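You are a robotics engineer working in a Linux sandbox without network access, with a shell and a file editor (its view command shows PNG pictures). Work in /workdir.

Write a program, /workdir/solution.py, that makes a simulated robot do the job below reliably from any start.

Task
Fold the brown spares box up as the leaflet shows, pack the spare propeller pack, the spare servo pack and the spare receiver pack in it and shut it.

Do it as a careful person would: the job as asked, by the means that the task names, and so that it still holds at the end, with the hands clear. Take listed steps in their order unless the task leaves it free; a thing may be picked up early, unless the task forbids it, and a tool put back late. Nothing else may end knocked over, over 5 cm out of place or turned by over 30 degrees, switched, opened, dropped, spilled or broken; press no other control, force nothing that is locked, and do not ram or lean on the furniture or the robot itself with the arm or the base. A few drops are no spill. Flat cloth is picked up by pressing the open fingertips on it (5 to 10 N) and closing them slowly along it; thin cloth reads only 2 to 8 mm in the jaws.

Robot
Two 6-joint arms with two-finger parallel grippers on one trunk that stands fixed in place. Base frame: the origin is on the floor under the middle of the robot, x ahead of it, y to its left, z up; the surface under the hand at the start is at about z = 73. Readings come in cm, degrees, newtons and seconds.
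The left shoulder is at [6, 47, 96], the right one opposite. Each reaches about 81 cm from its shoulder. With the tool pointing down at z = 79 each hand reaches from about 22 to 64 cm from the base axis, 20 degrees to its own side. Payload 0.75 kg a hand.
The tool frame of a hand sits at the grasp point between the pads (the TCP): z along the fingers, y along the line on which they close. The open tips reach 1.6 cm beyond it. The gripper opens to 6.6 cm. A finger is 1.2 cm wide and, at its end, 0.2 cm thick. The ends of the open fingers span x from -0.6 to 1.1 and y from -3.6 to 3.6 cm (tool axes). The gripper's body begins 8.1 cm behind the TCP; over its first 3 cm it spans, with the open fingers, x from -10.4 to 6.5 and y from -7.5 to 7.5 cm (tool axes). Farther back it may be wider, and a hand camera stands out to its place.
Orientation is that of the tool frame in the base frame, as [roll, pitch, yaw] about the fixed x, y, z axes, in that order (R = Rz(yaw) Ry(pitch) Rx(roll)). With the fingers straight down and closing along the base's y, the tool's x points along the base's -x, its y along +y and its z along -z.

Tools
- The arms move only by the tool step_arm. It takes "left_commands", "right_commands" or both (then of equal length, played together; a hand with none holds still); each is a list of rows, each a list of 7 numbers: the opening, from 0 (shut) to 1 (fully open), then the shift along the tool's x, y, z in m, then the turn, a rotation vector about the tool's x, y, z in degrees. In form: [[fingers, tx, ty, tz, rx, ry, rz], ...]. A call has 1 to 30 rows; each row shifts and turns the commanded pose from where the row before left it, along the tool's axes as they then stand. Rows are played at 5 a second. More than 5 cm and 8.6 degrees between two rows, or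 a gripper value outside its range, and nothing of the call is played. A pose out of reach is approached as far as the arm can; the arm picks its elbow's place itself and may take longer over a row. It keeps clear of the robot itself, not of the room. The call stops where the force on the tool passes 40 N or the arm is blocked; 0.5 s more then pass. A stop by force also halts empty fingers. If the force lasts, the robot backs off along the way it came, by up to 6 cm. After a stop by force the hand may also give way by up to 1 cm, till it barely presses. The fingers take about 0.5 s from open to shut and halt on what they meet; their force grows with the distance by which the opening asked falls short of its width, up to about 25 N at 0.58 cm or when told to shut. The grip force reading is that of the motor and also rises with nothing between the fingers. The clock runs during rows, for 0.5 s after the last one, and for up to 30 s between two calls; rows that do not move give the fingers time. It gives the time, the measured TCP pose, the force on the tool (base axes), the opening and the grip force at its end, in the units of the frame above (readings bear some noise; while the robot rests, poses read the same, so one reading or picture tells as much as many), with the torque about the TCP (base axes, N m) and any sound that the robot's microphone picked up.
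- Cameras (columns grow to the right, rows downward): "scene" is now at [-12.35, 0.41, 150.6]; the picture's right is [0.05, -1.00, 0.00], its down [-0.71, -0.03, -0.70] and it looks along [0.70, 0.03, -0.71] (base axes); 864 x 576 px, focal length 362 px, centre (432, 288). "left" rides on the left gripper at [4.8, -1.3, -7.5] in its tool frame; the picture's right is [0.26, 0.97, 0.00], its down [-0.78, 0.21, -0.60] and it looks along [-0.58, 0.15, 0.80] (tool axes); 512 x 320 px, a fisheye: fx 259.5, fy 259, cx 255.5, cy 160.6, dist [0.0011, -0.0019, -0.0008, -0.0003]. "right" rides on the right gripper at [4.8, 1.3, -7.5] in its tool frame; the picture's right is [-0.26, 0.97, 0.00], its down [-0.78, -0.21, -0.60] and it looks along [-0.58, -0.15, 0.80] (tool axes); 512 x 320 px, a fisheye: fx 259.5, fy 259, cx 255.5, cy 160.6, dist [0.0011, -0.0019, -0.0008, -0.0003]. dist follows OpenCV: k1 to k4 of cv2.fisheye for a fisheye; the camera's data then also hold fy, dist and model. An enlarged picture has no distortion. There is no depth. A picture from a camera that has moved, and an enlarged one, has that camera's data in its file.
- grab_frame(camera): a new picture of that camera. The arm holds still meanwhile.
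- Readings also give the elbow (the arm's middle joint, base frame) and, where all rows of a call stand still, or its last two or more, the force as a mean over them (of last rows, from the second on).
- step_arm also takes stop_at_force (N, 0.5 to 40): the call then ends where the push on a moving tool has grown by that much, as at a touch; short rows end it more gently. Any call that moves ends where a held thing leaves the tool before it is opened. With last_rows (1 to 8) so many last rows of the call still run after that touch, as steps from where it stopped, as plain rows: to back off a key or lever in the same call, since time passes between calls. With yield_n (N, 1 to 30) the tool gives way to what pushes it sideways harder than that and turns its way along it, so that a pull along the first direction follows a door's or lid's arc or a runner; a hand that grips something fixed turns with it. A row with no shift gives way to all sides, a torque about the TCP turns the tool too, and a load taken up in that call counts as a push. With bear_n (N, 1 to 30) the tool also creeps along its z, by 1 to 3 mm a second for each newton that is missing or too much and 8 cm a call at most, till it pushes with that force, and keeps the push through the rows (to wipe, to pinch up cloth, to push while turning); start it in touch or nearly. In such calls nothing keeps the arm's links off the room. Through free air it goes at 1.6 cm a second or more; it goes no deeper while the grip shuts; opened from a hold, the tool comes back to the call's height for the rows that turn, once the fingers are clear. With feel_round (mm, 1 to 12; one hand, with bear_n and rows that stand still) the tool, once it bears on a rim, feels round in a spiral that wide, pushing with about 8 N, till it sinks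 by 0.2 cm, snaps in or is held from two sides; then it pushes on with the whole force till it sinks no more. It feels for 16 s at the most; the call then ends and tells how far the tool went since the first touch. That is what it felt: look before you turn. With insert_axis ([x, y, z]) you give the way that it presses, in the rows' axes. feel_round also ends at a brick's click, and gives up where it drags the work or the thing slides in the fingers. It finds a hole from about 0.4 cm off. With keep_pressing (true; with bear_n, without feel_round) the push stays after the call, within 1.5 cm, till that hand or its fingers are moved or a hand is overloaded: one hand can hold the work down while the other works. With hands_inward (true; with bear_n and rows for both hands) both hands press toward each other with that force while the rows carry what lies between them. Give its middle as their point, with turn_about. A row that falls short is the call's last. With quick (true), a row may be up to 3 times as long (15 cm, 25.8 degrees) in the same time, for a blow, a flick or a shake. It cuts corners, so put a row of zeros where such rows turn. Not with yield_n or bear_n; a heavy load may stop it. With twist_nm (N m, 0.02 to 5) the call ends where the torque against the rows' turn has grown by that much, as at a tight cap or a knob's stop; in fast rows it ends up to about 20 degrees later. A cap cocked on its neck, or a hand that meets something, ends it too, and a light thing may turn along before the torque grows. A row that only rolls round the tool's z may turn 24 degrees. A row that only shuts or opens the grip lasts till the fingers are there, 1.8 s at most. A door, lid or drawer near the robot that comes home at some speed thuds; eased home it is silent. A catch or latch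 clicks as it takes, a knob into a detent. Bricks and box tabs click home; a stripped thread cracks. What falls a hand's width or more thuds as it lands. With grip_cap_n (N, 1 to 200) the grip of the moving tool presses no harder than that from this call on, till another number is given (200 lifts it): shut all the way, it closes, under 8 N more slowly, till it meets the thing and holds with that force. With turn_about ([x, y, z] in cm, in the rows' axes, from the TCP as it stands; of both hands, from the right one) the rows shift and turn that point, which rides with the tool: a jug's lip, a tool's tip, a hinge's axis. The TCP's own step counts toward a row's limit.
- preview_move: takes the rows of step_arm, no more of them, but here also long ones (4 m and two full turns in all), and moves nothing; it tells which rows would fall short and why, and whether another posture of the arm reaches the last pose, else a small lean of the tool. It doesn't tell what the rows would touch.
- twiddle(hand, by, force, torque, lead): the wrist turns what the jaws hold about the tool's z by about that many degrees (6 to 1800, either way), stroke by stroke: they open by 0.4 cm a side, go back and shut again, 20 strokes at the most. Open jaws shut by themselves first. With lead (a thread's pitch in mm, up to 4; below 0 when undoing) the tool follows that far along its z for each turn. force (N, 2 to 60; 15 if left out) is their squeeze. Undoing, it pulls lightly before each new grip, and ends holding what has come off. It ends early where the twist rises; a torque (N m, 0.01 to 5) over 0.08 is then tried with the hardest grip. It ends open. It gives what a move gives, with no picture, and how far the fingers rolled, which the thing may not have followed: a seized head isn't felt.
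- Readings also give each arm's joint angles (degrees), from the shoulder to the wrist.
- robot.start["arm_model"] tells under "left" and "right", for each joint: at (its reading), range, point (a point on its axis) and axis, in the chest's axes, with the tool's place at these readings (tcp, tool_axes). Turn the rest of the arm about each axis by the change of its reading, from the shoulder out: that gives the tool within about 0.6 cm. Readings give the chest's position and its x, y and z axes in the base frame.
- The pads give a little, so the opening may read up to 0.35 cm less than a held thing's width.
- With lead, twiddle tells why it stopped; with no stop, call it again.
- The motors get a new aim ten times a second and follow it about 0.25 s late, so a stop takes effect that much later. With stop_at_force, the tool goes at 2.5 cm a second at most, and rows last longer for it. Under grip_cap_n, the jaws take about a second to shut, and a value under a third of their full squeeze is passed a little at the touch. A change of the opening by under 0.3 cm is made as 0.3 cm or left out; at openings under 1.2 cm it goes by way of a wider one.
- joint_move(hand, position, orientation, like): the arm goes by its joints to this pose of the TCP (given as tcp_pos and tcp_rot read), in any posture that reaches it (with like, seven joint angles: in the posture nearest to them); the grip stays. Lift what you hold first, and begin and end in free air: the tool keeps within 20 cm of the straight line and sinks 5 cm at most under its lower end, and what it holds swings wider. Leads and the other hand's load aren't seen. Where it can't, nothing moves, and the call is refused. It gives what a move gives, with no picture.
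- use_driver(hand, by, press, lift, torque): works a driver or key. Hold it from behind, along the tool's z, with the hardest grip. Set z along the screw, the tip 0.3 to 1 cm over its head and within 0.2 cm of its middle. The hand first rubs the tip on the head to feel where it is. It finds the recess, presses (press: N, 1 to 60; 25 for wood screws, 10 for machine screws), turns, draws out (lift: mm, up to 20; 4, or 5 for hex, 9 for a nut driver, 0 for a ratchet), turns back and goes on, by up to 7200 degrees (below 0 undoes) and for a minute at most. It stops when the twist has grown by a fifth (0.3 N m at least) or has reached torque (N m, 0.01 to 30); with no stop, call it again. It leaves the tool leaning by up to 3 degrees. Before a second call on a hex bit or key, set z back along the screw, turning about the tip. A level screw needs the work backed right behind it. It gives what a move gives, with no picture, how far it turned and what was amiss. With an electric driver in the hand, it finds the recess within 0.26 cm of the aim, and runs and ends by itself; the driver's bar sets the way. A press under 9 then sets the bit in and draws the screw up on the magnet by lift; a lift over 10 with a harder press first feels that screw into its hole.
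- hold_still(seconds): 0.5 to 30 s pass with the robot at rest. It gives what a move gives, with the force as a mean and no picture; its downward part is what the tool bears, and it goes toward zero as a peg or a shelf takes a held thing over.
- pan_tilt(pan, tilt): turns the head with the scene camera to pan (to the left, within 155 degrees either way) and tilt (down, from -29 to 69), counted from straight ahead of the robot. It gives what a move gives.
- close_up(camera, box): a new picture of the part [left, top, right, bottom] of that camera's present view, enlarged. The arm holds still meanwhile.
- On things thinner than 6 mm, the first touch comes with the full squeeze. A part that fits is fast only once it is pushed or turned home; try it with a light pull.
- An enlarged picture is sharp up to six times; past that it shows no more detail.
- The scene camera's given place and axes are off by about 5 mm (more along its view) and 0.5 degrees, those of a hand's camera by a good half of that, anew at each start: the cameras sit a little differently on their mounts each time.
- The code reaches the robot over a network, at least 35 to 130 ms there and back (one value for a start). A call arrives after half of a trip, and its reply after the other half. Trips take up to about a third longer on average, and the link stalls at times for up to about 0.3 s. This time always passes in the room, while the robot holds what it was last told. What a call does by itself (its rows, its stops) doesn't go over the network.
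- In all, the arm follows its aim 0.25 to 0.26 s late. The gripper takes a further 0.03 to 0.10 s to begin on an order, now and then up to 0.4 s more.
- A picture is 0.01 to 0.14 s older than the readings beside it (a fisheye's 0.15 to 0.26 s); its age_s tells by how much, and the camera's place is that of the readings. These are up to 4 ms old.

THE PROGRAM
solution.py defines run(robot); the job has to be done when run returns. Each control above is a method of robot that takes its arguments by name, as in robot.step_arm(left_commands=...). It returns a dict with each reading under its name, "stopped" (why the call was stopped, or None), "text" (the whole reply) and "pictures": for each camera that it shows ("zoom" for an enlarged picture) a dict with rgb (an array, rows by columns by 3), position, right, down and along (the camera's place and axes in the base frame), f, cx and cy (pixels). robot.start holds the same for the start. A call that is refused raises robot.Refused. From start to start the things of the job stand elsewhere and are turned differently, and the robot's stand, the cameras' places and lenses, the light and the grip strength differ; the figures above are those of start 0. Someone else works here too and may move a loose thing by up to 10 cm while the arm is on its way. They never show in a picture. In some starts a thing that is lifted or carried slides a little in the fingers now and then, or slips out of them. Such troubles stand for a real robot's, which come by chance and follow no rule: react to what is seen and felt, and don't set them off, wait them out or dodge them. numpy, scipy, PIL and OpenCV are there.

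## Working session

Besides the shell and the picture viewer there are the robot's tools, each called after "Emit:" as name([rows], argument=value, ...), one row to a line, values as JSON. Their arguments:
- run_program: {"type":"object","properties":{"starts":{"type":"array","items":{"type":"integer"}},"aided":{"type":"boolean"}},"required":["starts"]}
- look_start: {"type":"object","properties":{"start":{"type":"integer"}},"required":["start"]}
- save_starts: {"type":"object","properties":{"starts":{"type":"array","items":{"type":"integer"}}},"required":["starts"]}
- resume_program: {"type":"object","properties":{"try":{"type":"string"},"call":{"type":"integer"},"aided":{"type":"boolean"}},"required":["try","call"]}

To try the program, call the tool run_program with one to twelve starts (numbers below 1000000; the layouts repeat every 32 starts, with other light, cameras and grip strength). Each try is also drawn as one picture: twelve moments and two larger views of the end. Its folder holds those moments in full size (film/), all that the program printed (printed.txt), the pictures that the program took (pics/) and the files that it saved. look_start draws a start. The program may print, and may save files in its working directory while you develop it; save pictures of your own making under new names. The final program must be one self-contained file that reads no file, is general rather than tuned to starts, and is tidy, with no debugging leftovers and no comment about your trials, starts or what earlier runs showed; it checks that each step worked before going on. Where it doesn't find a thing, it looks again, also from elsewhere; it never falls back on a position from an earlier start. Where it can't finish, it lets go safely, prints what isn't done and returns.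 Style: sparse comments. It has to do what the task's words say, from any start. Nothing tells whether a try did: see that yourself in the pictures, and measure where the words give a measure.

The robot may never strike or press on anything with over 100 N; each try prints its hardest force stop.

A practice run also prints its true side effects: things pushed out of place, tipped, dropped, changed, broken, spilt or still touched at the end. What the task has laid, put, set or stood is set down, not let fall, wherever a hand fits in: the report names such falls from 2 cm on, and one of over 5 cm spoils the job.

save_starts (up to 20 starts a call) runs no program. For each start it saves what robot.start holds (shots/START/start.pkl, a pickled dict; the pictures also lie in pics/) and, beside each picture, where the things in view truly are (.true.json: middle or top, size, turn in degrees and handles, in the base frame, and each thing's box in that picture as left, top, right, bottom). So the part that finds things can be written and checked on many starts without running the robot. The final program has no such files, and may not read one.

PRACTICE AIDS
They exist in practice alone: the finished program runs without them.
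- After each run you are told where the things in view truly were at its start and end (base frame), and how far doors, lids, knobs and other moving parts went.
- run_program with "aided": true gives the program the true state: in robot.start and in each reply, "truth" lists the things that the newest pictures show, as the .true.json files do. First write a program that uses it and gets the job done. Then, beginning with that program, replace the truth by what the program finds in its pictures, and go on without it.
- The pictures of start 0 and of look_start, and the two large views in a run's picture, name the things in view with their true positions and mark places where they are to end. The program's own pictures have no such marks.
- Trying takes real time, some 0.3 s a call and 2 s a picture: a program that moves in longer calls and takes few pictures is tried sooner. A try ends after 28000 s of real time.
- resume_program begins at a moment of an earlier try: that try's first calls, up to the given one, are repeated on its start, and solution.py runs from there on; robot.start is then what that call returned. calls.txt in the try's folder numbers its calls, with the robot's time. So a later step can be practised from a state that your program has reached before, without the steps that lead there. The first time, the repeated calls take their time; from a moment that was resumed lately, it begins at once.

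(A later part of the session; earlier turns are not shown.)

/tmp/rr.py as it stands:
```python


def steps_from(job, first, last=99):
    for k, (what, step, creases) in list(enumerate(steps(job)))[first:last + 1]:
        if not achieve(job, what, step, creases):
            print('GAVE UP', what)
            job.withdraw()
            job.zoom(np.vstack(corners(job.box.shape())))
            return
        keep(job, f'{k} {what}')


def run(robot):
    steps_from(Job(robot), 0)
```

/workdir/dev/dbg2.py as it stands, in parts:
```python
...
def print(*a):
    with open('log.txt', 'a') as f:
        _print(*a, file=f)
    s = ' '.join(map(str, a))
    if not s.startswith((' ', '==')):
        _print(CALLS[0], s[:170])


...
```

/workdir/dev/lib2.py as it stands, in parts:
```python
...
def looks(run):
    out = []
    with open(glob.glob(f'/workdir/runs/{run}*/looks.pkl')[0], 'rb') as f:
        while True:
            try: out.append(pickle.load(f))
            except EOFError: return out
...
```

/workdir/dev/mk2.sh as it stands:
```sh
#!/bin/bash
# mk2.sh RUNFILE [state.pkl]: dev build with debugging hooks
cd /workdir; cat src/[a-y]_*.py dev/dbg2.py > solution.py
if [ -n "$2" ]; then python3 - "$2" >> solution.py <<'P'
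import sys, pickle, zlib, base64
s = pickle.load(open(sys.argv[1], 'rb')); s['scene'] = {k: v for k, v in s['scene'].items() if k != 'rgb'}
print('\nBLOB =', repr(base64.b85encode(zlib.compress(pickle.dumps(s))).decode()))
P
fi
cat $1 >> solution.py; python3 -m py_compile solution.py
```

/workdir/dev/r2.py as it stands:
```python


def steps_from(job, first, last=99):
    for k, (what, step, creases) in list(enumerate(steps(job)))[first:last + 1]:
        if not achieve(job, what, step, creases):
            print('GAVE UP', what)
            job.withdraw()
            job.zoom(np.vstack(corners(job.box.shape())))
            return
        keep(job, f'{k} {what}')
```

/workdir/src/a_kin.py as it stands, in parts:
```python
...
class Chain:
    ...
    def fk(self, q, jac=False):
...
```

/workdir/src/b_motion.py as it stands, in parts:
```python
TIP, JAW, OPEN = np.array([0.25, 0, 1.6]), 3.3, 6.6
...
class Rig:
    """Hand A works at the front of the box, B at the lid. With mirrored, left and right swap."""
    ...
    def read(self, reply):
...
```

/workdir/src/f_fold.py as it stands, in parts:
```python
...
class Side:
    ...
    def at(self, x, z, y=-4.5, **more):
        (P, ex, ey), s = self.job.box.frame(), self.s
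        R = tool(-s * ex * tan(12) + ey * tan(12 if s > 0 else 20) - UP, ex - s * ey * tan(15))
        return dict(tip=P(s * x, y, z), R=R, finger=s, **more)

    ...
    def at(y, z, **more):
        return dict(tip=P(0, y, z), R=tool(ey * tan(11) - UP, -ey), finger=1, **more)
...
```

Emit:
run_program(starts=[2,6,0,17,18,4,5,7], aided=true)

```text
start 2: the program ran to its end; ended at 892 s after 523 calls; force stops 1, the hardest at 40 N; side effects: none; picture: runs/084_start2/film.png
truly, at the start (base frame, cm): brown spares box middle [38.3, 6.2, 73.1], turned -179.0 degrees; spare propeller pack middle [46.5, -38.0, 73.9], turned -42.0 degrees; brown spares box inside top [38.3, 6.0, 73.3], turned -179.0 degrees; spare servo pack middle [47.6, 32.6, 74.0], turned 152.0 degrees; spare receiver pack middle [58.7, 33.4, 74.0], turned -3.0 degrees; brown spares box inner wall middle [38.0, 23.1, 73.1], turned to 0.0 degrees (shut 90.0, open 0.0); brown spares box wall top middle [38.1, 20.4, 73.1], turned to -0.0 degrees (shut 90.0, open 0.0); brown spares box front wall middle [38.1, 17.7, 73.1], turned to -0.0 degrees (shut 90.0, open 0.0); brown spares box back wall middle [38.5, -5.3, 73.1], turned to -0.0 degrees (shut 90.0, open 0.0); brown spares box right front ear middle [27.1, 17.8, 73.1], turned to -0.0 degrees (shut 90.0, open 0.0); brown spares box right back ear middle [27.5, -5.5, 73.1], turned to 0.0 degrees (shut 90.0, open 0.0); brown spares box left front ear middle [49.1, 18.2, 73.1], turned to -0.0 degrees (shut 90.0, open 0.0); brown spares box lid middle [38.7, -16.3, 73.1], turned to 0.0 degrees (shut 90.0, open 0.0); brown spares box right lid wing middle [28.7, -16.8, 73.1], turned to 0.0 degrees (shut 90.0, open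 0.0); brown spares box right side middle [27.3, 6.0, 73.1], turned to 0.0 degrees (shut 90.0, open 0.0); brown spares box left back ear middle [49.5, -5.1, 73.1], turned to 0.0 degrees (shut 90.0, open 0.0)
truly, at the end (base frame, cm): brown spares box middle [36.9, 3.5, 73.1], turned 172.0 degrees; brown spares box inside top [36.8, 3.3, 73.3], turned 172.0 degrees; brown spares box wall top middle [38.1, 12.2, 77.9], turned to 80.9 degrees (shut 90.0, open 0.0); brown spares box front wall middle [38.1, 12.5, 75.5], turned to 89.5 degrees (shut 90.0, open 0.0); brown spares box inner wall middle [38.0, 11.8, 75.6], turned to 98.1 degrees (shut 90.0, open 0.0); brown spares box lid flap middle [38.0, 11.4, 75.3], turned to 86.2 degrees (shut 90.0, open 0.0)
truly, parts that move: brown spares box inner wall turns from 90 (shut) to 0 (open) degrees: 0 at the start, -1.3 to 101 on the way, 98.1 at the end; brown spares box wall top turns from 90 (shut) to 0 (open) degrees: -0 at the start, -0 to 86.9 on the way, 80.9 at the end; brown spares box front wall turns from 90 (shut) to 0 (open) degrees: -0 at the start, -0 to 90.6 on the way, 89.5 at the end; brown spares box back wall turns from 90 (shut) to 0 (open) degrees: -0 at the start, -0.7 to 90.5 on the way, 88.5 at the end; brown spares box right front ear turns from 90 (shut) to 0 (open) degrees: -0 at the start, -35.1 to 159.5 on the way, 89.6 at the end; brown spares box right back ear turns from 90 (shut) to 0 (open) degrees: 0 at the start, -35.1 to 158.8 on the way, 91 at the end; brown spares box left front ear turns from 90 (shut) to 0 (open) degrees: -0 at the start, -60.5 to 159.2 on the way, 89.6 at the end; brown spares box lid turns from 90 (shut) to 0 (open) degrees: 0 at the start, -7.4 to 93.7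 on the way, 93.7 at the end
110 fold up the right side: the side stays flat
193 fold up the left side: stopped in row 4 (right hand): the force on the tool passed its limit at 40 N (the readings are from after the stop); the commanded pose is now the

start 6: the program ran to its end; ended at 833 s after 497 calls; force stops 0; side effects: none; picture: runs/084_start6/film.png
truly, at the start (base frame, cm): brown spares box middle [43.1, 7.1, 73.1], turned 164.0 degrees; spare propeller pack middle [47.2, -44.8, 73.9], turned -28.0 degrees; brown spares box inside top [43.1, 6.9, 73.3], turned 164.0 degrees; spare servo pack middle [66.7, 30.4, 74.0], turned 92.0 degrees; spare receiver pack middle [45.7, 32.5, 74.0], turned 8.0 degrees; brown spares box lid middle [37.0, -14.6, 73.1], turned to 0.0 degrees (shut 90.0, open 0.0); brown spares box inner wall middle [47.7, 23.3, 73.1], turned to 0.0 degrees (shut 90.0, open 0.0); brown spares box wall top middle [47.0, 20.8, 73.1], turned to -0.0 degrees (shut 90.0, open 0.0); brown spares box right front ear middle [35.8, 21.4, 73.1], turned to -0.0 degrees (shut 90.0, open 0.0); brown spares box left lid wing middle [46.6, -17.6, 73.1], turned to 0.0 degrees (shut 90.0, open 0.0); brown spares box front wall middle [46.3, 18.2, 73.1], turned to -0.0 degrees (shut 90.0, open 0.0); brown spares box back wall middle [40.0, -4.0, 73.1], turned to -0.0 degrees (shut 90.0, open 0.0); brown spares box lid flap middle [34.1, -24.7, 73.1], turned to 0.0 degrees (shut 90.0, open 0.0); brown spares box right lid wing middle [27.3, -12.2, 73.1], turned to 0.0 degrees (shut 90.0, open 0.0); brown spares box left back ear middle [50.6, -7.0, 73.1], turned to 0.0 degrees (shut 90.0, open 0.0); brown spares box right back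 ear middle [29.4, -1.0, 73.1], turned to 0.0 degrees (shut 90.0, open 0.0)
truly, at the end (base frame, cm): brown spares box middle [36.8, 3.7, 73.1], turned 174.0 degrees; brown spares box inside top [36.8, 3.5, 73.3], turned 174.0 degrees; brown spares box wall top middle [37.8, 12.5, 77.9], turned to 79.1 degrees (shut 90.0, open 0.0); brown spares box front wall middle [37.8, 12.8, 75.5], turned to 89.5 degrees (shut 90.0, open 0.0); brown spares box inner wall middle [37.7, 12.1, 75.7], turned to 99.9 degrees (shut 90.0, open 0.0); brown spares box lid flap middle [37.7, 11.6, 75.3], turned to 85.0 degrees (shut 90.0, open 0.0)
truly, parts that move: brown spares box lid turns from 90 (shut) to 0 (open) degrees: 0 at the start, -7.2 to 94.7 on the way, 94.7 at the end; brown spares box inner wall turns from 90 (shut) to 0 (open) degrees: 0 at the start, 0 to 109.3 on the way, 99.9 at the end; brown spares box wall top turns from 90 (shut) to 0 (open) degrees: -0 at the start, -0 to 88.6 on the way, 79.1 at the end; brown spares box right front ear turns from 90 (shut) to 0 (open) degrees: -0 at the start, -52.4 to 159.5 on the way, 89.6 at the end; brown spares box left lid wing turns from 90 (shut) to 0 (open) degrees: 0 at the start, 0 to 151.8 on the way, 87.8 at the end; brown spares box front wall turns from 90 (shut) to 0 (open) degrees: -0 at the start, -0 to 90.6 on the way, 89.5 at the end; brown spares box back wall turns from 90 (shut) to 0 (open) degrees: -0 at the start, -0.7 to 90.5 on the way, 87.4 at the end; brown spares box lid flap turns from 90 (shut) to 0 (open) degrees: 0 at the start, -54 to 115.4 on the way, 85 at the end

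start 0: the program ran to its end; ended at 882 s after 508 calls; force stops 0; side effects: none; picture: runs/084_start0/film.png
truly, at the start (base frame, cm): brown spares box middle [49.1, 5.0, 73.1], turned 174.0 degrees; spare propeller pack middle [37.2, -32.2, 73.9], turned 152.0 degrees; brown spares box inside top [49.1, 4.8, 73.3], turned 174.0 degrees; spare servo pack middle [36.1, 38.9, 74.0], turned -114.0 degrees; spare receiver pack middle [63.4, 33.6, 74.0], turned 33.0 degrees; brown spares box right front ear middle [39.4, 17.8, 73.1], turned to -0.0 degrees (shut 90.0, open 0.0); brown spares box right back ear middle [37.0, -5.3, 73.1], turned to 0.0 degrees (shut 90.0, open 0.0); brown spares box right side middle [38.1, 6.2, 73.1], turned to 0.0 degrees (shut 90.0, open 0.0); brown spares box inner wall middle [50.8, 21.8, 73.1], turned to 0.0 degrees (shut 90.0, open 0.0); brown spares box right lid wing middle [36.7, -16.7, 73.1], turned to 0.0 degrees (shut 90.0, open 0.0); brown spares box wall top middle [50.6, 19.2, 73.1], turned to -0.0 degrees (shut 90.0, open 0.0); brown spares box back wall middle [47.9, -6.5, 73.1], turned to -0.0 degrees (shut 90.0, open 0.0); brown spares box front wall middle [50.3, 16.5, 73.1], turned to -0.0 degrees (shut 90.0, open 0.0); brown spares box lid middle [46.8, -17.4, 73.1], turned to 0.0 degrees (shut 90.0, open 0.0); brown spares box left back ear middle [58.8, -7.5, 73.1], turned to 0.0 degrees (shut 90.0, open 0.0); brown spares box left front ear middle [61.3, 15.5, 73.1], turned to -0.0 degrees (shut 90.0, open 0.0)
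truly, at the end (base frame, cm): brown spares box middle [37.2, 3.9, 73.1], turned 172.0 degrees; brown spares box inside top [37.2, 3.8, 73.3], turned 172.0 degrees; brown spares box wall top middle [38.4, 12.7, 77.9], turned to 80.2 degrees (shut 90.0, open 0.0); brown spares box front wall middle [38.5, 13.0, 75.5], turned to 89.5 degrees (shut 90.0, open 0.0); brown spares box inner wall middle [38.4, 12.3, 75.7], turned to 98.8 degrees (shut 90.0, open 0.0); brown spares box lid flap middle [38.3, 11.9, 75.4], turned to 85.5 degrees (shut 90.0, open 0.0)
truly, parts that move: brown spares box right front ear turns from 90 (shut) to 0 (open) degrees: -0 at the start, -41.7 to 160.1 on the way, 89.6 at the end; brown spares box right back ear turns from 90 (shut) to 0 (open) degrees: 0 at the start, -41.6 to 159.3 on the way, 89.4 at the end; brown spares box right side turns from 90 (shut) to 0 (open) degrees: 0 at the start, 0 to 150.3 on the way, 90.1 at the end; brown spares box inner wall turns from 90 (shut) to 0 (open) degrees: 0 at the start, 0 to 110.7 on the way, 98.8 at the end; brown spares box right lid wing turns from 90 (shut) to 0 (open) degrees: 0 at the start, 0 to 151.7 on the way, 87.8 at the end; brown spares box wall top turns from 90 (shut) to 0 (open) degrees: -0 at the start, -0 to 92.3 on the way, 80.2 at the end; brown spares box back wall turns from 90 (shut) to 0 (open) degrees: -0 at the start, -0.3 to 90.6 on the way, 87.4 at the end; brown spares box front wall turns from 90 (shut) to 0 (open) degrees: -0 at the start, -0.1 to 90.6 on the way, 89.5 at the end

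start 17: the program ran to its end; ended at 826 s after 482 calls; force stops 0; side effects: none; picture: runs/084_start17/film.png
truly, at the start (base frame, cm): brown spares box middle [34.9, -1.7, 73.1], turned -172.0 degrees; spare propeller pack middle [54.8, -49.2, 73.9], turned -14.0 degrees; brown spares box inside top [34.9, -1.9, 73.3], turned -172.0 degrees; spare servo pack middle [27.7, 23.3, 74.0], turned -120.0 degrees; spare receiver pack middle [50.0, 26.5, 74.0], turned -169.0 degrees; brown spares box back wall middle [36.4, -13.1, 73.1], turned to -0.0 degrees (shut 90.0, open 0.0); brown spares box right back ear middle [25.5, -14.5, 73.1], turned to 0.0 degrees (shut 90.0, open 0.0); brown spares box lid middle [37.8, -24.0, 73.1], turned to 0.0 degrees (shut 90.0, open 0.0); brown spares box right lid wing middle [27.9, -25.7, 73.1], turned to 0.0 degrees (shut 90.0, open 0.0); brown spares box right side middle [23.9, -3.2, 73.1], turned to 0.0 degrees (shut 90.0, open 0.0); brown spares box left back ear middle [47.3, -11.6, 73.1], turned to 0.0 degrees (shut 90.0, open 0.0); brown spares box wall top middle [33.0, 12.4, 73.1], turned to -0.0 degrees (shut 90.0, open 0.0); brown spares box front wall middle [33.3, 9.7, 73.1], turned to -0.0 degrees (shut 90.0, open 0.0); brown spares box inner wall middle [32.6, 15.0, 73.1], turned to 0.0 degrees (shut 90.0, open 0.0); brown spares box left lid wing middle [47.8, -23.0, 73.1], turned to 0.0 degrees (shut 90.0, open 0.0); brown spares box left side middle [45.8, -0.3, 73.1], turned to 0.0 degrees (shut 90.0, open 0.0)
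truly, at the end (base frame, cm): brown spares box middle [37.6, 3.9, 73.1], turned 173.0 degrees; brown spares box inside top [37.6, 3.7, 73.3], turned 173.0 degrees; brown spares box wall top middle [38.6, 12.6, 77.9], turned to 79.0 degrees (shut 90.0, open 0.0); brown spares box front wall middle [38.7, 13.0, 75.5], turned to 89.5 degrees (shut 90.0, open 0.0); brown spares box inner wall middle [38.6, 12.3, 75.7], turned to 100.0 degrees (shut 90.0, open 0.0); brown spares box lid flap middle [38.5, 11.8, 75.5], turned to 85.5 degrees (shut 90.0, open 0.0)
truly, parts that move: brown spares box back wall turns from 90 (shut) to 0 (open) degrees: -0 at the start, -0.7 to 90.6 on the way, 87.4 at the end; brown spares box right back ear turns from 90 (shut) to 0 (open) degrees: 0 at the start, -49.6 to 159.6 on the way, 89.4 at the end; brown spares box lid turns from 90 (shut) to 0 (open) degrees: 0 at the start, -7.4 to 94.2 on the way, 94.2 at the end; brown spares box right lid wing turns from 90 (shut) to 0 (open) degrees: 0 at the start, 0 to 151.4 on the way, 87.8 at the end; brown spares box right side turns from 90 (shut) to 0 (open) degrees: 0 at the start, 0 to 152.7 on the way, 90.1 at the end; brown spares box left back ear turns from 90 (shut) to 0 (open) degrees: 0 at the start, -52.2 to 157.5 on the way, 89.4 at the end; brown spares box wall top turns from 90 (shut) to 0 (open) degrees: -0 at the start, -0 to 81.7 on the way, 79 at the end; brown spares box front wall turns from 90 (shut) to 0 (open) degrees: -0 at the start, -0 to 90.6 on the way, 89.5 at the end

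start 18: the program ran to its end; ended at 862 s after 498 calls; force stops 0; side effects: none; picture: runs/084_start18/film.png
truly, at the start (base frame, cm): brown spares box middle [43.0, 0.4, 73.1], turned 148.0 degrees; spare propeller pack middle [47.9, -39.8, 73.9], turned 47.0 degrees; brown spares box inside top [42.9, 0.2, 73.3], turned 148.0 degrees; spare servo pack middle [36.1, 31.6, 74.0], turned -169.0 degrees; spare receiver pack middle [61.5, 33.8, 74.0], turned 5.0 degrees; brown spares box back wall middle [36.9, -9.4, 73.1], turned to -0.0 degrees (shut 90.0, open 0.0); brown spares box lid middle [31.1, -18.8, 73.1], turned to 0.0 degrees (shut 90.0, open 0.0); brown spares box right back ear middle [27.6, -3.6, 73.1], turned to 0.0 degrees (shut 90.0, open 0.0); brown spares box right lid wing middle [22.4, -13.7, 73.1], turned to 0.0 degrees (shut 90.0, open 0.0); brown spares box right front ear middle [39.8, 16.2, 73.1], turned to -0.0 degrees (shut 90.0, open 0.0); brown spares box left lid wing middle [39.5, -24.3, 73.1], turned to 0.0 degrees (shut 90.0, open 0.0); brown spares box left back ear middle [46.3, -15.2, 73.1], turned to 0.0 degrees (shut 90.0, open 0.0); brown spares box lid flap middle [25.6, -27.7, 73.1], turned to 0.0 degrees (shut 90.0, open 0.0); brown spares box right side middle [33.6, 6.2, 73.1], turned to 0.0 degrees (shut 90.0, open 0.0); brown spares box wall top middle [50.5, 12.5, 73.1], turned to -0.0 degrees (shut 90.0, open 0.0); brown spares box front wall middle [49.1, 10.2, 73.1], turned to -0.0 degrees (shut 90.0, open 0.0)
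truly, at the end (base frame, cm): brown spares box middle [37.4, 4.6, 73.1], turned 173.0 degrees; brown spares box inside top [37.4, 4.4, 73.3], turned 173.0 degrees; brown spares box wall top middle [38.5, 13.3, 77.9], turned to 80.6 degrees (shut 90.0, open 0.0); brown spares box front wall middle [38.5, 13.7, 75.5], turned to 89.5 degrees (shut 90.0, open 0.0); brown spares box inner wall middle [38.4, 13.0, 75.6], turned to 98.5 degrees (shut 90.0, open 0.0); brown spares box lid flap middle [38.4, 12.5, 75.3], turned to 85.8 degrees (shut 90.0, open 0.0)
truly, parts that move: brown spares box back wall turns from 90 (shut) to 0 (open) degrees: -0 at the start, -0.6 to 90.6 on the way, 88.1 at the end; brown spares box lid turns from 90 (shut) to 0 (open) degrees: 0 at the start, -7.2 to 94.1 on the way, 94.1 at the end; brown spares box right back ear turns from 90 (shut) to 0 (open) degrees: 0 at the start, -69.1 to 158.4 on the way, 91 at the end; brown spares box right lid wing turns from 90 (shut) to 0 (open) degrees: 0 at the start, -0.1 to 150.5 on the way, 87.8 at the end; brown spares box right front ear turns from 90 (shut) to 0 (open) degrees: -0 at the start, -69.1 to 158 on the way, 89.6 at the end; brown spares box left lid wing turns from 90 (shut) to 0 (open) degrees: 0 at the start, 0 to 152 on the way, 87.9 at the end; brown spares box left back ear turns from 90 (shut) to 0 (open) degrees: 0 at the start, -69.4 to 157.3 on the way, 90.4 at the end; brown spares box lid flap turns from 90 (shut) to 0 (open) degrees: 0 at the start, -54.2 to 115.7 on the way, 85.8 at the end

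start 4: the program ran to its end; ended at 868 s after 512 calls; force stops 0; side effects: none; picture: runs/084_start4/film.png
truly, at the start (base frame, cm): brown spares box middle [42.9, -5.6, 73.1], turned -162.0 degrees; spare propeller pack middle [31.2, -31.4, 73.9], turned -58.0 degrees; brown spares box inside top [43.0, -5.7, 73.3], turned -162.0 degrees; spare servo pack middle [32.3, 23.9, 74.0], turned 156.0 degrees; spare receiver pack middle [48.7, 22.0, 74.0], turned -69.0 degrees; brown spares box right back ear middle [36.1, -19.9, 73.1], turned to 0.0 degrees (shut 90.0, open 0.0); brown spares box back wall middle [46.5, -16.5, 73.1], turned to -0.0 degrees (shut 90.0, open 0.0); brown spares box right side middle [32.4, -9.0, 73.1], turned to 0.0 degrees (shut 90.0, open 0.0); brown spares box right lid wing middle [40.6, -30.4, 73.1], turned to 0.0 degrees (shut 90.0, open 0.0); brown spares box lid middle [50.0, -27.0, 73.1], turned to 0.0 degrees (shut 90.0, open 0.0); brown spares box left back ear middle [56.9, -13.0, 73.1], turned to 0.0 degrees (shut 90.0, open 0.0); brown spares box inner wall middle [37.6, 10.4, 73.1], turned to 0.0 degrees (shut 90.0, open 0.0); brown spares box wall top middle [38.4, 7.9, 73.1], turned to -0.0 degrees (shut 90.0, open 0.0); brown spares box left side middle [53.4, -2.1, 73.1], turned to 0.0 degrees (shut 90.0, open 0.0); brown spares box right front ear middle [28.8, 2.1, 73.1], turned to -0.0 degrees (shut 90.0, open 0.0); brown spares box front wall middle [39.3, 5.4, 73.1], turned to -0.0 degrees (shut 90.0, open 0.0)
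truly, at the end (base frame, cm): brown spares box middle [37.1, 4.2, 73.1], turned 173.0 degrees; brown spares box inside top [37.1, 4.0, 73.3], turned 173.0 degrees; brown spares box right front ear middle [32.5, 13.6, 75.5], turned to 89.6 degrees (shut 90.0, open 0.0); brown spares box wall top middle [38.2, 13.0, 77.9], turned to 80.6 degrees (shut 90.0, open 0.0); brown spares box front wall middle [38.2, 13.3, 75.5], turned to 89.5 degrees (shut 90.0, open 0.0); brown spares box inner wall middle [38.1, 12.6, 75.6], turned to 98.4 degrees (shut 90.0, open 0.0); brown spares box lid flap middle [38.1, 12.2, 75.4], turned to 85.7 degrees (shut 90.0, open 0.0)
truly, parts that move: brown spares box right back ear turns from 90 (shut) to 0 (open) degrees: 0 at the start, -48.6 to 159.5 on the way, 90.8 at the end; brown spares box back wall turns from 90 (shut) to 0 (open) degrees: -0 at the start, -0.2 to 90.6 on the way, 87.6 at the end; brown spares box right side turns from 90 (shut) to 0 (open) degrees: 0 at the start, 0 to 152.4 on the way, 89.9 at the end; brown spares box right lid wing turns from 90 (shut) to 0 (open) degrees: 0 at the start, 0 to 149.9 on the way, 87.8 at the end; brown spares box lid turns from 90 (shut) to 0 (open) degrees: 0 at the start, -6.6 to 94.1 on the way, 94.1 at the end; brown spares box left back ear turns from 90 (shut) to 0 (open) degrees: 0 at the start, -64 to 158.8 on the way, 91 at the end; brown spares box inner wall turns from 90 (shut) to 0 (open) degrees: 0 at the start, 0 to 104.6 on the way, 98.4 at the end; brown spares box wall top turns from 90 (shut) to 0 (open) degrees: -0 at the start, -0 to 87.2 on the way, 80.6 at the end

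start 5: the program ran to its end; ended at 419 s after 278 calls; force stops 1, the hardest at 40 N; side effects: none; picture: runs/084_start5/film.png
truly, at the start (base frame, cm): brown spares box middle [47.0, 7.8, 73.1], turned 153.0 degrees; spare propeller pack middle [55.0, -29.5, 73.9], turned 85.0 degrees; brown spares box inside top [46.9, 7.6, 73.3], turned 153.0 degrees; spare servo pack middle [43.6, 37.8, 74.0], turned -170.0 degrees; spare receiver pack middle [34.1, 28.4, 74.0], turned 25.0 degrees; brown spares box right front ear middle [42.6, 23.2, 73.1], turned to -0.0 degrees (shut 90.0, open 0.0); brown spares box right lid wing middle [27.6, -8.0, 73.1], turned to 0.0 degrees (shut 90.0, open 0.0); brown spares box inner wall middle [54.7, 22.8, 73.1], turned to 0.0 degrees (shut 90.0, open 0.0); brown spares box right back ear middle [32.0, 2.6, 73.1], turned to 0.0 degrees (shut 90.0, open 0.0); brown spares box wall top middle [53.5, 20.4, 73.1], turned to -0.0 degrees (shut 90.0, open 0.0); brown spares box lid middle [36.7, -12.3, 73.1], turned to 0.0 degrees (shut 90.0, open 0.0); brown spares box front wall middle [52.3, 18.0, 73.1], turned to -0.0 degrees (shut 90.0, open 0.0); brown spares box back wall middle [41.7, -2.5, 73.1], turned to -0.0 degrees (shut 90.0, open 0.0); brown spares box lid flap middle [31.9, -21.6, 73.1], turned to 0.0 degrees (shut 90.0, open 0.0); brown spares box right side middle [37.2, 12.8, 73.1], turned to 0.0 degrees (shut 90.0, open 0.0); brown spares box left lid wing middle [45.5, -17.1, 73.1], turned to 0.0 degrees (shut 90.0, open 0.0)
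truly, at the end (base frame, cm): brown spares box middle [37.5, 2.9, 73.1], turned 179.0 degrees; spare propeller pack middle [56.8, -30.3, 73.9], turned 46.0 degrees; brown spares box inside top [37.5, 2.8, 73.3], turned 179.0 degrees; spare servo pack middle [43.6, 37.8, 74.0], turned -170.0 degrees; spare receiver pack middle [33.6, 33.5, 74.0], turned 90.0 degrees; brown spares box lid flap middle [37.0, -30.1, 73.2], turned to 0.4 degrees (shut 90.0, open 0.0); brown spares box right lid wing middle [27.2, -19.7, 73.2], turned to 0.4 degrees (shut 90.0, open 0.0); brown spares box right front ear middle [27.9, 14.6, 75.5], turned to -20.5 degrees (shut 90.0, open 0.0); brown spares box lid middle [37.2, -19.6, 73.1], turned to -0.0 degrees (shut 90.0, open 0.0); brown spares box inner wall middle [37.8, 19.8, 73.2], turned to -0.0 degrees (shut 90.0, open 0.0); brown spares box wall top middle [37.7, 17.2, 73.2], turned to -0.0 degrees (shut 90.0, open 0.0); brown spares box right back ear middle [27.7, -8.2, 75.5], turned to -20.6 degrees (shut 90.0, open 0.0); brown spares box front wall middle [37.7, 14.5, 73.2], turned to 0.4 degrees (shut 90.0, open 0.0); brown spares box left lid wing middle [47.2, -20.0, 73.2], turned to 0.4 degrees (shut 90.0, open 0.0)
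truly, parts that move: brown spares box right front ear turns from 90 (shut) to 0 (open) degrees: -0 at the start, -43.9 to -0 on the way, -20.5 at the end; brown spares box right lid wing turns from 90 (shut) to 0 (open) degrees: 0 at the start, 0 to 0.4 on the way, 0.4 at the end; brown spares box inner wall turns from 90 (shut) to 0 (open) degrees: 0 at the start, 0 to 0 on the way, -0 at the end; brown spares box right back ear turns from 90 (shut) to 0 (open) degrees: 0 at the start, -43.8 to 0.1 on the way, -20.6 at the end; brown spares box wall top turns from 90 (shut) to 0 (open) degrees: -0 at the start, -0 to -0 on the way, -0 at the end; brown spares box lid turns from 90 (shut) to 0 (open) degrees: 0 at the start, -0.2 to 0 on the way, -0 at the end; brown spares box front wall turns from 90 (shut) to 0 (open) degrees: -0 at the start, -0 to 0.4 on the way, 0.4 at the end; brown spares box back wall turns from 90 (shut) to 0 (open) degrees: -0 at the start, -0 to 0.1 on the way, 0 at the end
212 fold up the left side: the side stays flat
233 fold up the left side: stopped in row 4 (right hand): the force on the tool passed its limit at 40 N (the readings are from after the stop); the commanded pose is now the
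269 fold up the left side: the side stays flat
269 GAVE UP fold up the left side

start 7: the program ran to its end; ended at 825 s after 498 calls; force stops 0; side effects: none; picture: runs/084_start7/film.png
truly, at the start (base frame, cm): brown spares box middle [44.3, 7.3, 73.1], turned 161.0 degrees; spare propeller pack middle [54.0, -32.3, 73.9], turned 141.0 degrees; brown spares box inside top [44.2, 7.1, 73.3], turned 161.0 degrees; spare servo pack middle [31.0, 34.2, 74.0], turned 143.0 degrees; spare receiver pack middle [46.6, 37.5, 74.0], turned -49.0 degrees; brown spares box lid middle [36.9, -14.0, 73.1], turned to 0.0 degrees (shut 90.0, open 0.0); brown spares box right lid wing middle [27.3, -11.1, 73.1], turned to 0.0 degrees (shut 90.0, open 0.0); brown spares box back wall middle [40.5, -3.6, 73.1], turned to -0.0 degrees (shut 90.0, open 0.0); brown spares box right back ear middle [30.1, 0.0, 73.1], turned to 0.0 degrees (shut 90.0, open 0.0); brown spares box lid flap middle [33.5, -24.0, 73.1], turned to 0.0 degrees (shut 90.0, open 0.0); brown spares box left lid wing middle [46.3, -17.6, 73.1], turned to 0.0 degrees (shut 90.0, open 0.0); brown spares box left back ear middle [50.9, -7.2, 73.1], turned to 0.0 degrees (shut 90.0, open 0.0); brown spares box right front ear middle [37.7, 22.0, 73.1], turned to -0.0 degrees (shut 90.0, open 0.0); brown spares box right side middle [33.8, 10.9, 73.1], turned to 0.0 degrees (shut 90.0, open 0.0); brown spares box front wall middle [48.0, 18.2, 73.1], turned to -0.0 degrees (shut 90.0, open 0.0); brown spares box wall top middle [48.9, 20.7, 73.1], turned to -0.0 degrees (shut 90.0, open 0.0)
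truly, at the end (base frame, cm): brown spares box middle [37.0, 4.0, 73.1], turned 173.0 degrees; brown spares box inside top [37.0, 3.8, 73.3], turned 173.0 degrees; brown spares box wall top middle [38.1, 12.8, 77.9], turned to 79.6 degrees (shut 90.0, open 0.0); brown spares box front wall middle [38.1, 13.1, 75.5], turned to 89.5 degrees (shut 90.0, open 0.0); brown spares box inner wall middle [38.0, 12.4, 75.7], turned to 99.4 degrees (shut 90.0, open 0.0); brown spares box lid flap middle [38.0, 11.9, 75.6], turned to 85.8 degrees (shut 90.0, open 0.0)
truly, parts that move: brown spares box lid turns from 90 (shut) to 0 (open) degrees: 0 at the start, -7.5 to 93.9 on the way, 93.9 at the end; brown spares box right lid wing turns from 90 (shut) to 0 (open) degrees: 0 at the start, 0 to 152.6 on the way, 87.8 at the end; brown spares box back wall turns from 90 (shut) to 0 (open) degrees: -0 at the start, -0.5 to 90.6 on the way, 87.4 at the end; brown spares box right back ear turns from 90 (shut) to 0 (open) degrees: 0 at the start, -42.7 to 159.2 on the way, 89.4 at the end; brown spares box lid flap turns from 90 (shut) to 0 (open) degrees: 0 at the start, -53.1 to 102.6 on the way, 85.8 at the end; brown spares box left lid wing turns from 90 (shut) to 0 (open) degrees: 0 at the start, 0 to 153.2 on the way, 87.8 at the end; brown spares box left back ear turns from 90 (shut) to 0 (open) degrees: 0 at the start, -52.9 to 157.9 on the way, 89.4 at the end; brown spares box right front ear turns from 90 (shut) to 0 (open) degrees: -0 at the start, -42.8 to 159.5 on the way, 89.6 at the end
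```

```bash
cd /workdir; awk '/== 1 /{p=1} /== 3 /{p=0} p' runs/084_start5/log.txt | cut -c1-330; echo ------; awk '/== 1 /{p=1} /== 3 /{p=0} p' runs/084_start2/log.txt | cut -c1-330
```

```text
== 1 make room for folding @94
 101 drag [-2.2 0.2 -0.1] [8 -1.1 6] [-1.5 -2.1 -0.5] [-12 -0.9 17] 
 103 look 46.5,6.1,168 e[0.3 -0.6 -0.3] q0.96 
 110 drag [-2 1.3 0.2] [9 -1.4 8] [-2 -0.1 0.2] [-10 -2.1 11] 
 112 look 45.7,6.1,173 e[0.3 -0.6 -0.7] q0.96 
 119 drag [-1.7 1.3 -0.2] [9 -1.3 8] [-4.3 1.3 -0.2] [-9 -3.4 11] 
 128 drag [-1.8 0.7 -0.2] [9 -1.1 8] [-3.4 1.1 0.1] [-9 -3.1 11] 
 130 look 44.9,6.1,176 e[0.3 -0.6 -0.4] q0.95 
 140 edge 0.08 [13.3 0] [-17 4.2 13] [16 -0.7 23] 
 148 lift 1:[15.4,-0.1,26.5] 3:[14.6,0.8,25.7] 4:[16.2,1.9,24.3] 8:[14.2,2.6,25.2] 11:[17.5,3.7,26.2] 18:[17.4,3.2,24] 23:[15.9,3,26.3] 0.35 4.61 [-2.6 0.7 -0.6] rs=24
 152 look 45.0,6.3,176 e[0.2 -0.5 -0.5] q0.96 rs=6(+2)
 157   30 [13 1] [-16 6 -3.6] [-0.5 0.3 -0.5] 
 158   60 [12.6 2] [-20 10 1.5] [-0.4 0.3 -0.5] 
 159   105 [7.8 3.4] [-9 2.7 3.6] [-0.2 0 -0.4] 
 160   133 [6.4 2.5] [-6 3.1 7] [-0.2 0 -0.5] 
 172 pressed 6.35 2.44 [5.8 1.8] 10 [0.5 0.5 0.6] [-3.5 -1.5 18] rs=151 rfe=-44 rbe=-44
 176 look 45.3,6.4,175 e[0.3 -0.6 0] q0.78 rs=88 rfe=-21 rbe=-21(-4)
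== 2 fold up the right side @176
 183 drag [-6 -0.7 -0] [6 1.3 8] [-2.3 -0 0.1] [6 2.9 7] 
 185 look 38.6,3.3,178 e[0.2 -0.5 0] q0.82 
 192 drag [-3.8 -0.8 -0.2] [7 1.6 9] [-1.2 -1.1 0] [4.6 3.9 5] 
 194 look 37.2,2.6,179 e[0.2 -0.5 -0.8] q0.92 
 204 edge 0.22 [13.6 0.2] [8 7 2.3] [-13 -0.1 25] 
 208 lift 5:[18.7,-0.9,25.2] 12:[22.7,-2.6,25.1] 18:[8.1,-7.1,22.7] 4.78 -0.09 [5 -2.7 -0.5] 
 212 look 37.8,2.6,178 e[0.2 -0.5 -0.6] q0.87 ls=0
fold up the left side: the side stays flat
 221 look 37.8,2.6,178 e[0.2 -0.5 -0.6] q0.86 rs=88 ls=0
 231 edge 0.24 [13.5 0.4] [8 6 1.8] [-12 0.6 26] 
  >>233 stopped in row 4 (right hand): the force on the tool passed its limit at 40 N (the readings are from after the
fold up the left side: stopped in row 4 (right hand): the force on the tool passed its limit at 40 N (the readings are from after the stop); the commanded pose is now the measured one
 242 look 38.5,2.6,178 e[0.3 -0.5 -0.4] q0.84 rs=88 ls=0
 249 drag [-2.5 1.9 0.1] [8 -0.5 8] [-1.4 -0.7 0.1] [3.8 1.3 3.3] 
 251 look 37.1,2.5,179 e[0.2 -0.5 -0.6] q0.91 
 261 edge 0.22 [13.6 0.2] [13 4.3 2.9] [-13 2 25] 
 265 lift 6:[19.5,-1.3,27] 11:[19.7,-1.8,22] 21:[3.9,-3.9,25.6] 5.16 0.18 [7 -2.9 -0.6] 
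 269 look 37.8,2.5,179 e[0.3 -0.4 -0.3] q0.87 ls=2(-2)
fold up the left side: the side stays flat
GAVE UP fold up the left side
------
== 1 make room for folding @82
 89 drag [2.8 3.4 -0.4] [-10 4.8 16] [2.8 -2.9 -0.5] [-9 -2.7 13] 
 91 look 43.0,6.0,181 e[0.4 0.3 -0] q0.94 
 101 edge -0.03 [13.3 -0] [-16 -1.7 7] [6 -9 26] 
 106 lift 3:[14.5,-1.2,24.9] 7:[14.5,-1.2,25.8] 11:[16.6,2.8,21.7] 37:[-0.2,0.6,29.1] 4.34 3.24 [-0.6 -0.4 0.1] 
 110 look 43.2,6.3,181 e[0.3 0.4 0.6] q0.95 rs=0
fold up the right side: the side stays flat
 119 look 43.2,6.3,181 e[0.3 0.4 0.6] q0.95 rs=0 ls=0
 129 edge -0.04 [13.3 -0] [-14 -1.5 4.6] [7 -7 27] 
 135 lift 4:[14.4,-2.6,26.9] 9:[15,1,24.6] 14:[16.5,2.8,26.1] 17:[17.1,4.7,23.4] 22:[16.9,3.1,25] 0.33 2.84 [0.1 -0.9 0.1] rs=21
 139 look 43.3,6.5,180 e[0.3 0.3 0.5] q0.95 rs=5
 144   30 [13.1 0.9] [-16 5 -4.3] [0.3 -0.4 -0] 
 145   60 [12.6 2] [-18 6 -0.7] [0.4 -0.4 -0.1] 
 146   105 [8 3.3] [-8 0.6 5] [0.1 0 -0] 
 147   133 [6.5 2.4] [-7 1.5 8] [0.1 0 -0] 
 158 pressed 6.49 2.36 [6 1.8] 9 [0.5 0.5 0.6] [-5 -0.6 18] rs=149 rfe=-35 rbe=-35
 162 look 43.4,6.8,180 e[0.3 0.3 0.4] q0.75 rs=87 rfe=-16 rbe=-16(-3)
== 2 fold up the right side @162
 169 drag [-4.8 -1.5 0] [7 0.5 8] [-1.4 -3 0] [7 3.1 10] 
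 171 look 38.3,3.1,180 e[0.4 0.3 0.6] q0.74 
 178 drag [-5 -0.7 -0.2] [7 0.7 9] [-2.2 -0.2 0.1] [6 3.4 8] 
 180 look 37.1,2.7,180 e[0.3 0.3 0.2] q0.73 
 190 edge 0.01 [13.3 0] [18 0.1 -3.3] [-13 2.4 23] 
  >>193 stopped in row 4 (right hand): the force on the tool passed its limit at 40 N (the readings are from after the
fold up the left side: stopped in row 4 (right hand): the force on the tool passed its limit at 40 N (the readings are from after the stop); the commanded pose is now the measured one
 202 look 37.7,2.6,179 e[0.3 0.3 0.4] q0.77 rs=87(-2) ls=0
 212 edge 0.01 [13.4 0.1] [16 0.8 -2.8] [-13 3 27] 
 216 lift 7:[18.2,-0.5,24.3] 14:[15,3.5,24.3] 21:[21.2,-3,25.5] 0.26 -0.45 [1 0.1 -0.3] ls=21
 220 look 37.8,2.8,179 e[0.3 0.3 0.5] q0.79 ls=5
 225   30 [13 1.3] [18 -1.8 -5] [0.6 0.1 0.1] 
 226   60 [10.5 2.9] [11 0.8 0.2] [0.8 -0.2 0.1] 
 227   105 [6.9 2.6] [10 -4.6 0.4] [1 -0.9 0.3] 
 228   133 [6.4 2.4] [13 -7 2.2] [0.9 -1 0.3] 
 241 pressed 6.35 2.35 [5.8 1.6] 11 [0.4 0.5 0.8] [12 -6 13] ls=156 lfe=-60 lbe=-60
 245 look 37.8,3.0,180 e[0.3 0.3 0.1] q0.79 ls=90 lfe=-33 rbe=-16 lbe=-33(+9)
```

```bash
cd /workdir && for s in 6 0 17 18 4 7; do echo "-- $s"; grep -E ' (edge|lift) ' runs/084_start$s/log.txt | grep -v front | cut -c1-300; done
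```

```text
-- 6
 99 edge 0.02 [13.4 0] [-14 2.3 11] [15 -1.4 20] 
 106 lift 2:[12.6,-3.1,23.4] 5:[14.9,1.6,26.5] 8:[16.7,3.4,25.5] 12:[15.9,3.5,25.3] 17:[16.3,3.2,23.3] 26:[16.1,4.8,25.3] 0.46 3.65 [-3.9 -0.2 -0] rs=27
 151 edge 0.05 [13.6 0.1] [9 7 6] [-15 1.9 25] 
 156 lift 5:[21.7,-3.1,25] 11:[16.9,0.3,25] 15:[16.7,2.1,25.3] 22:[16.2,1.2,24.6] 0.25 0.14 [0 -0.2 -0.1] ls=21
-- 0
 119 edge -0.03 [13.2 -0] [-16 -2.5 4.8] [10 -3.8 24] 
 125 lift 5:[13.7,-2.6,25.9] 9:[16.9,1.1,24.1] 14:[16.3,2.8,25.2] 17:[16.9,2.9,25.7] 22:[15.7,2.7,25.1] 0.30 2.74 [-1 -0.5 -0.6] rs=22
 172 edge 0.10 [13.6 0.1] [9 6 6] [-13 1.5 26] 
 177 lift 6:[21.6,-1.4,27.1] 12:[19.5,-1.2,25.1] 17:[17.4,-0.7,24.7] 19:[8.1,-7.4,22.5] 4.83 -0.13 [9 -4.4 -0.6] 
-- 17
 109 edge 0.14 [13.2 0.1] [-14 -5 2.9] [9 -2.9 23] 
 115 lift 3:[14.3,-4.1,25.3] 7:[15.4,-0.6,26.2] 12:[15.5,3.6,24.1] 17:[17.1,5,24.8] 23:[15.3,4.2,25.7] 0.36 2.65 [-0.2 0.1 -0.2] rs=23
 161 edge 0.14 [13.6 0.1] [8 8 4.8] [-16 -1.2 26] 
 165 lift 5:[17.5,-0.2,25.8] 11:[15.9,1.4,26.2] 19:[21.4,-2.6,24.8] 0.18 0.36 [-0.1 0.1 -0.8] ls=19
-- 18
 98 edge 0.13 [13.4 0.2] [-14 -2.1 5] [14 -1 23] 
 103 lift 4:[13.3,-2.9,25.4] 8:[14.7,-1.3,24.3] 13:[16.8,2.7,26.3] 19:[17,4.2,24.1] 0.21 2.85 [-1.2 1 -0.5] rs=19
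 176 edge 0.35 [13.5 0.3] [9 8 4.2] [-15 -2.4 26] 
 181 lift 6:[21.4,-2.4,25.5] 11:[16.2,1.4,24.7] 17:[16.5,0.6,25.2] 22:[13.3,2.1,25] 0.34 -0.20 [0.2 -0.3 -0.7] ls=24
-- 4
 132 edge 0.04 [13.3 0.1] [-15 -3.1 6] [12 -3.4 25] 
 138 lift 3:[14.1,-4.3,25.5] 7:[14.5,-1.3,23.7] 12:[16.1,4.2,25.5] 17:[15.7,4.5,24.6] 23:[16.4,4.4,25] 0.34 2.87 [0 0.6 -0.2] rs=24
 183 edge 0.13 [13.4 0.1] [19 -1 -3.9] [-18 -2.2 27] 
 188 lift 6:[18,1.2,24.2] 12:[17.6,-0.5,24.9] 17:[20.4,-1.9,25.2] 23:[19.6,-0.9,26.1] 0.35 -0.29 [1.7 -0.3 -0.3] ls=24
-- 7
 119 edge -0.10 [13.3 -0.1] [-15 1.3 6] [10 -7 28] 
 125 lift 4:[11.7,-1.5,23.1] 7:[15.9,-1.1,23.5] 11:[17.2,4.1,26.4] 14:[17,3.9,24.9] 18:[16.8,3.4,24.8] 0.17 3.39 [0.6 -0.2 -0.3] rs=19
 182 edge 0.08 [13.4 0.3] [9 6 -0.4] [-19 -6 30] 
 185 lift 9:[23.6,-3.3,25.2] 18:[15.4,1,22.2] 0.23 0.00 [0.1 -0.3 0.1] ls=19
```

```bash
cd /workdir && cat dev/lib2.py | head -60; cat dev/x_lift.py | head -60; cat dev/gox.sh
```

```text
import pickle, json, glob, sys, time
for f in sorted(glob.glob('/workdir/src/[a-d]_*.py')):
    exec(compile(open(f).read(), f, 'exec'))
from PIL import Image
np.set_printoptions(suppress=True, linewidth=170, precision=2)
def sheet(ims, cols, name='/tmp/m.png', scale=1):
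    h, w = max(i.shape[0] for i in ims), max(i.shape[1] for i in ims)
    ims = [np.pad(i, ((0, h - i.shape[0]), (0, w - i.shape[1]), (0, 0))) for i in ims]
    ims = ims + [np.zeros_like(ims[0])] * (-len(ims) % cols)
    im = np.vstack([np.hstack(ims[k:k + cols]) for k in range(0, len(ims), cols)])
    Image.fromarray(cv2.resize(im, None, fx=scale, fy=scale, interpolation=cv2.INTER_AREA)).save(name)
def draw(e):
    im = e.view.rgb.astype(np.uint8).copy()
    im[e.view.hidden > 0, 2] = 110
    for p, ok, d in zip(e.uv, e.seen, e.dashed):
        cv2.circle(im, tuple(np.round(p).astype(int).tolist()), 1, ((0, 255, 255) if d else (0, 255, 0)) if ok else (255, 0, 0), -1)
    return im
def truth_of(k):
    T = {}
    for c in ('left', 'right', 'scene'):
        T.update({x['name']: x for x in list(json.load(open(f'/workdir/shots/{k}/pics/000_{c}.true.json')).values())[1]})
    return T
def true_pose(T):
    b = T['brown spares box']
    return np.array([*b['centre'][:2], b['yaw'] % 360])
def looks(run):
    out = []
    with open(glob.glob(f'/workdir/runs/{run}*/looks.pkl')[0], 'rb') as f:
        while True:
            try: out.append(pickle.load(f))
            except EOFError: return out
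def views_of(L):
    vs = []
    for v in L['views']:
        rig = Rig(None, v['reply'], L['flip'][1, 1] < 0)
        rig.head, rig.A.fix, rig.B.fix = L['fix']; rig.sync()
        vs.append(View(rig, v['picture'], v['hand'] and rig.hands[v['hand'] < 0]))
    return vs


def xlift(job, s, ya=-4.5, yb=-.5, lat=-3, share=.68, N=15, top=13, gain=.4, lean=12, yaw=15, side_lean=None, fast=False):
    rig, box, A, B = job.rig, job.box, job.rig.A, job.rig.B
    side = Side(job, s)

    def at(x, z, **more):
        (P, ex, ey) = box.frame()
        R = tool(-s * ex * tan(lean) + ey * tan(side_lean or (12 if s > 0 else 20)) - UP, ex - s * ey * tan(yaw))
        return dict(tip=P(s * x, ya, z), R=R, finger=s, **more)
    push = side.push
    drag(job, side_place(job, s), 2.5)
    job.approach((A, at(14.4, 10)), (B, pin_station(box, yb, s)))
    P, ex, ey = box.frame()

    def truth():
        job.zoom(np.vstack(corners(box.shape())))
        c, f = np.array(TRUE['brown spares box']['centre'][:2]), np.array(TRUE['brown spares box lid flap']['centre'][:2])
        name = 'right side' if s * rig.flip[1, 1] > 0 else 'left side'
        return c, np.degrees(np.arctan2(*(f - c)[::-1])), TRUE['brown spares box ' + name]['now']
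    c0, w0, _ = truth()
    print(' #', dict(ya=ya, yb=yb, lat=lat, share=share, N=N, gain=gain, lean=lean, yaw=yaw))

    def tell(label):
        c, w, a = truth()
        x, z = side.where()
        print(f'  {label} a={a:.1f} creep={10 * (z - side.floor - 4.75 * sincos(a)[0]):.1f} x={x:.2f} y={(A.finger(s) - P(0, ya)) @ ey * 10:.1f} N={-A.felt @ push(1, 0):.0f} L={-A.felt @ ey:.0f} V={-A.felt[2]:.0f} blank={fmt((c - c0) * 10)} {w - w0:.1f} B={fmt(B.felt)}')
    pin(job, yb, PIN, s)
    level = wanted = push(N, 0) + lat * ey
    rig.move([dict(grip=1), at(14.4, 1.5), at(14.4, .1, speed=3), dict(force=-6 * UP), dict(rows=2)])
    side.floor = side.where()[1]
    rig.move([at(13.2, side.floor, force=push(3, -6), speed=3), dict(force=level - 6 * UP, rows=4), dict(rows=1)],
             [dict(rows=3), dict(force=push(-share * N, -PIN), rows=4)])
    tell('push')
    rig.move([dict(tip=A.at, force=level - 2 * UP, rows=3), dict(rows=1)])
    tell('ease')
    edge, start, angle, extra = side.where()[0], A.at, 0, 2 + s
    for _ in range(12):
        aim = angle + 4
        sn, cs = sincos(aim)
        up = (min(7, aim / 2) - N * sn) / cs + extra
        rig.move([dict(tip=start + push(4.75 * (1 - cs), 4.75 * sn), force=level + up * UP, rows=3), dict(rows=1)])
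        x, z = side.where()
        tell(f'{aim:.0f}')
        risen = np.degrees(np.arcsin(np.clip((z - side.floor) / 4.75, 0, 1)))
        if edge - x > 4.75 * (1 - sincos(risen)[1]) + 1.8:
            break
        angle = risen
        if angle > top:
            break
        level = level + gain * (wanted + A.felt) * [1, 1, 0]
        extra += np.clip(.25 * (aim - angle), -1, .8)
    rig.move([dict(force=NONE), at(14.4, 2.6, speed=5), at(14.4, 10)], [dict(force=-PIN * UP, rows=2)])
    rig.move([], unpin(job))
    job.look()
#!/bin/bash
# gox.sh EXTRAFILE 'statement' state.pkl
cd /workdir; (cat dev/r2.py $1; echo; echo "def run(robot):"; echo "    $2") > /tmp/rr.py; dev/mk2.sh /tmp/rr.py $3
```

```bash
cd /workdir && cat > /tmp/ft.py <<'E'
exec(open('/workdir/dev/lib2.py').read())
rows=[];T=[]
for run in ('084_start5','084_start2','084_start0','084_start6'):
    for L in looks(run):
        for v in L['views'][:1]:
            r=v['reply']
            if 'left_moment' not in r: continue
            rig=Rig(None,r,L['flip'][1,1]<0)
            for h in rig.hands:
                if h.at[2]<82: continue
                p,R,J=h.chain.fk(h.now,True)
                F=np.array(r[h.name+'_wrist_force']);M=np.array(r[h.name+'_moment'])
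                J=J*np.array([.01]*3+[1]*3)[:,None]
                tau=J.T@np.r_[F,M]
                T.append(tau)
                Jt=J[:3]+np.cross(J[3:].T,R@TIP/100).T
                s=np.array([.35,2.5,1.4,.12,.22,.05])
                Fe=np.linalg.lstsq(Jt.T/s[:,None],tau/s,rcond=None)[0]
                rows.append(np.r_[F,Fe])
rows=np.array(rows);T=np.array(T)
print(len(rows)); print('tau mean',T.mean(0),'sd',T.std(0),'max',abs(T).max(0))
print('raw sd',rows[:,:3].std(0),'est sd',rows[:,3:].std(0),'mean',rows.mean(0), 'max', abs(rows).max(0))
print(T[::25])
E
python3 /tmp/ft.py
```

```text
357
tau mean [-0.05  0.52  0.11  0.01 -0.07 -0.  ] sd [0.37 0.69 1.18 0.17 0.76 0.05] max [1.93 2.09 2.75 0.46 2.03 0.12]
raw sd [3.19 2.79 2.06] est sd [3.   2.64 2.05] mean [ 0.38  0.23 -0.87  0.41  0.21 -0.9 ] max [8.5  6.8  4.5  7.73 6.57 4.97]
[[ 0.1   0.02 -0.82  0.15 -0.59  0.06]
 [-0.77  0.18 -1.65  0.29 -1.2   0.07]
 [-0.2   0.94  0.26  0.07 -0.28  0.09]
 [-0.15  1.48  1.12 -0.21  0.1  -0.02]
 [-0.26  1.37  0.87  0.03  0.04  0.03]
 [ 0.01  1.26  0.85 -0.07  0.06 -0.04]
 [ 0.22  0.02 -0.75  0.2  -0.52 -0.04]
 [-0.34  0.49 -1.25 -0.02 -1.07 -0.04]
 [ 0.33  0.18 -1.17 -0.2  -0.63 -0.02]
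 [ 0.12  1.29  0.6  -0.07 -0.07 -0.05]
 [ 0.2  -0.16 -1.1   0.15 -0.58 -0.07]
 [-0.52 -0.01  1.62  0.03  1.16 -0.04]
 [ 0.01  0.74 -0.89  0.17 -0.66 -0.01]
 [-0.19  1.53  0.79 -0.04 -0.06  0.04]
 [ 0.01 -0.06 -0.3   0.01 -0.15  0.  ]]
```

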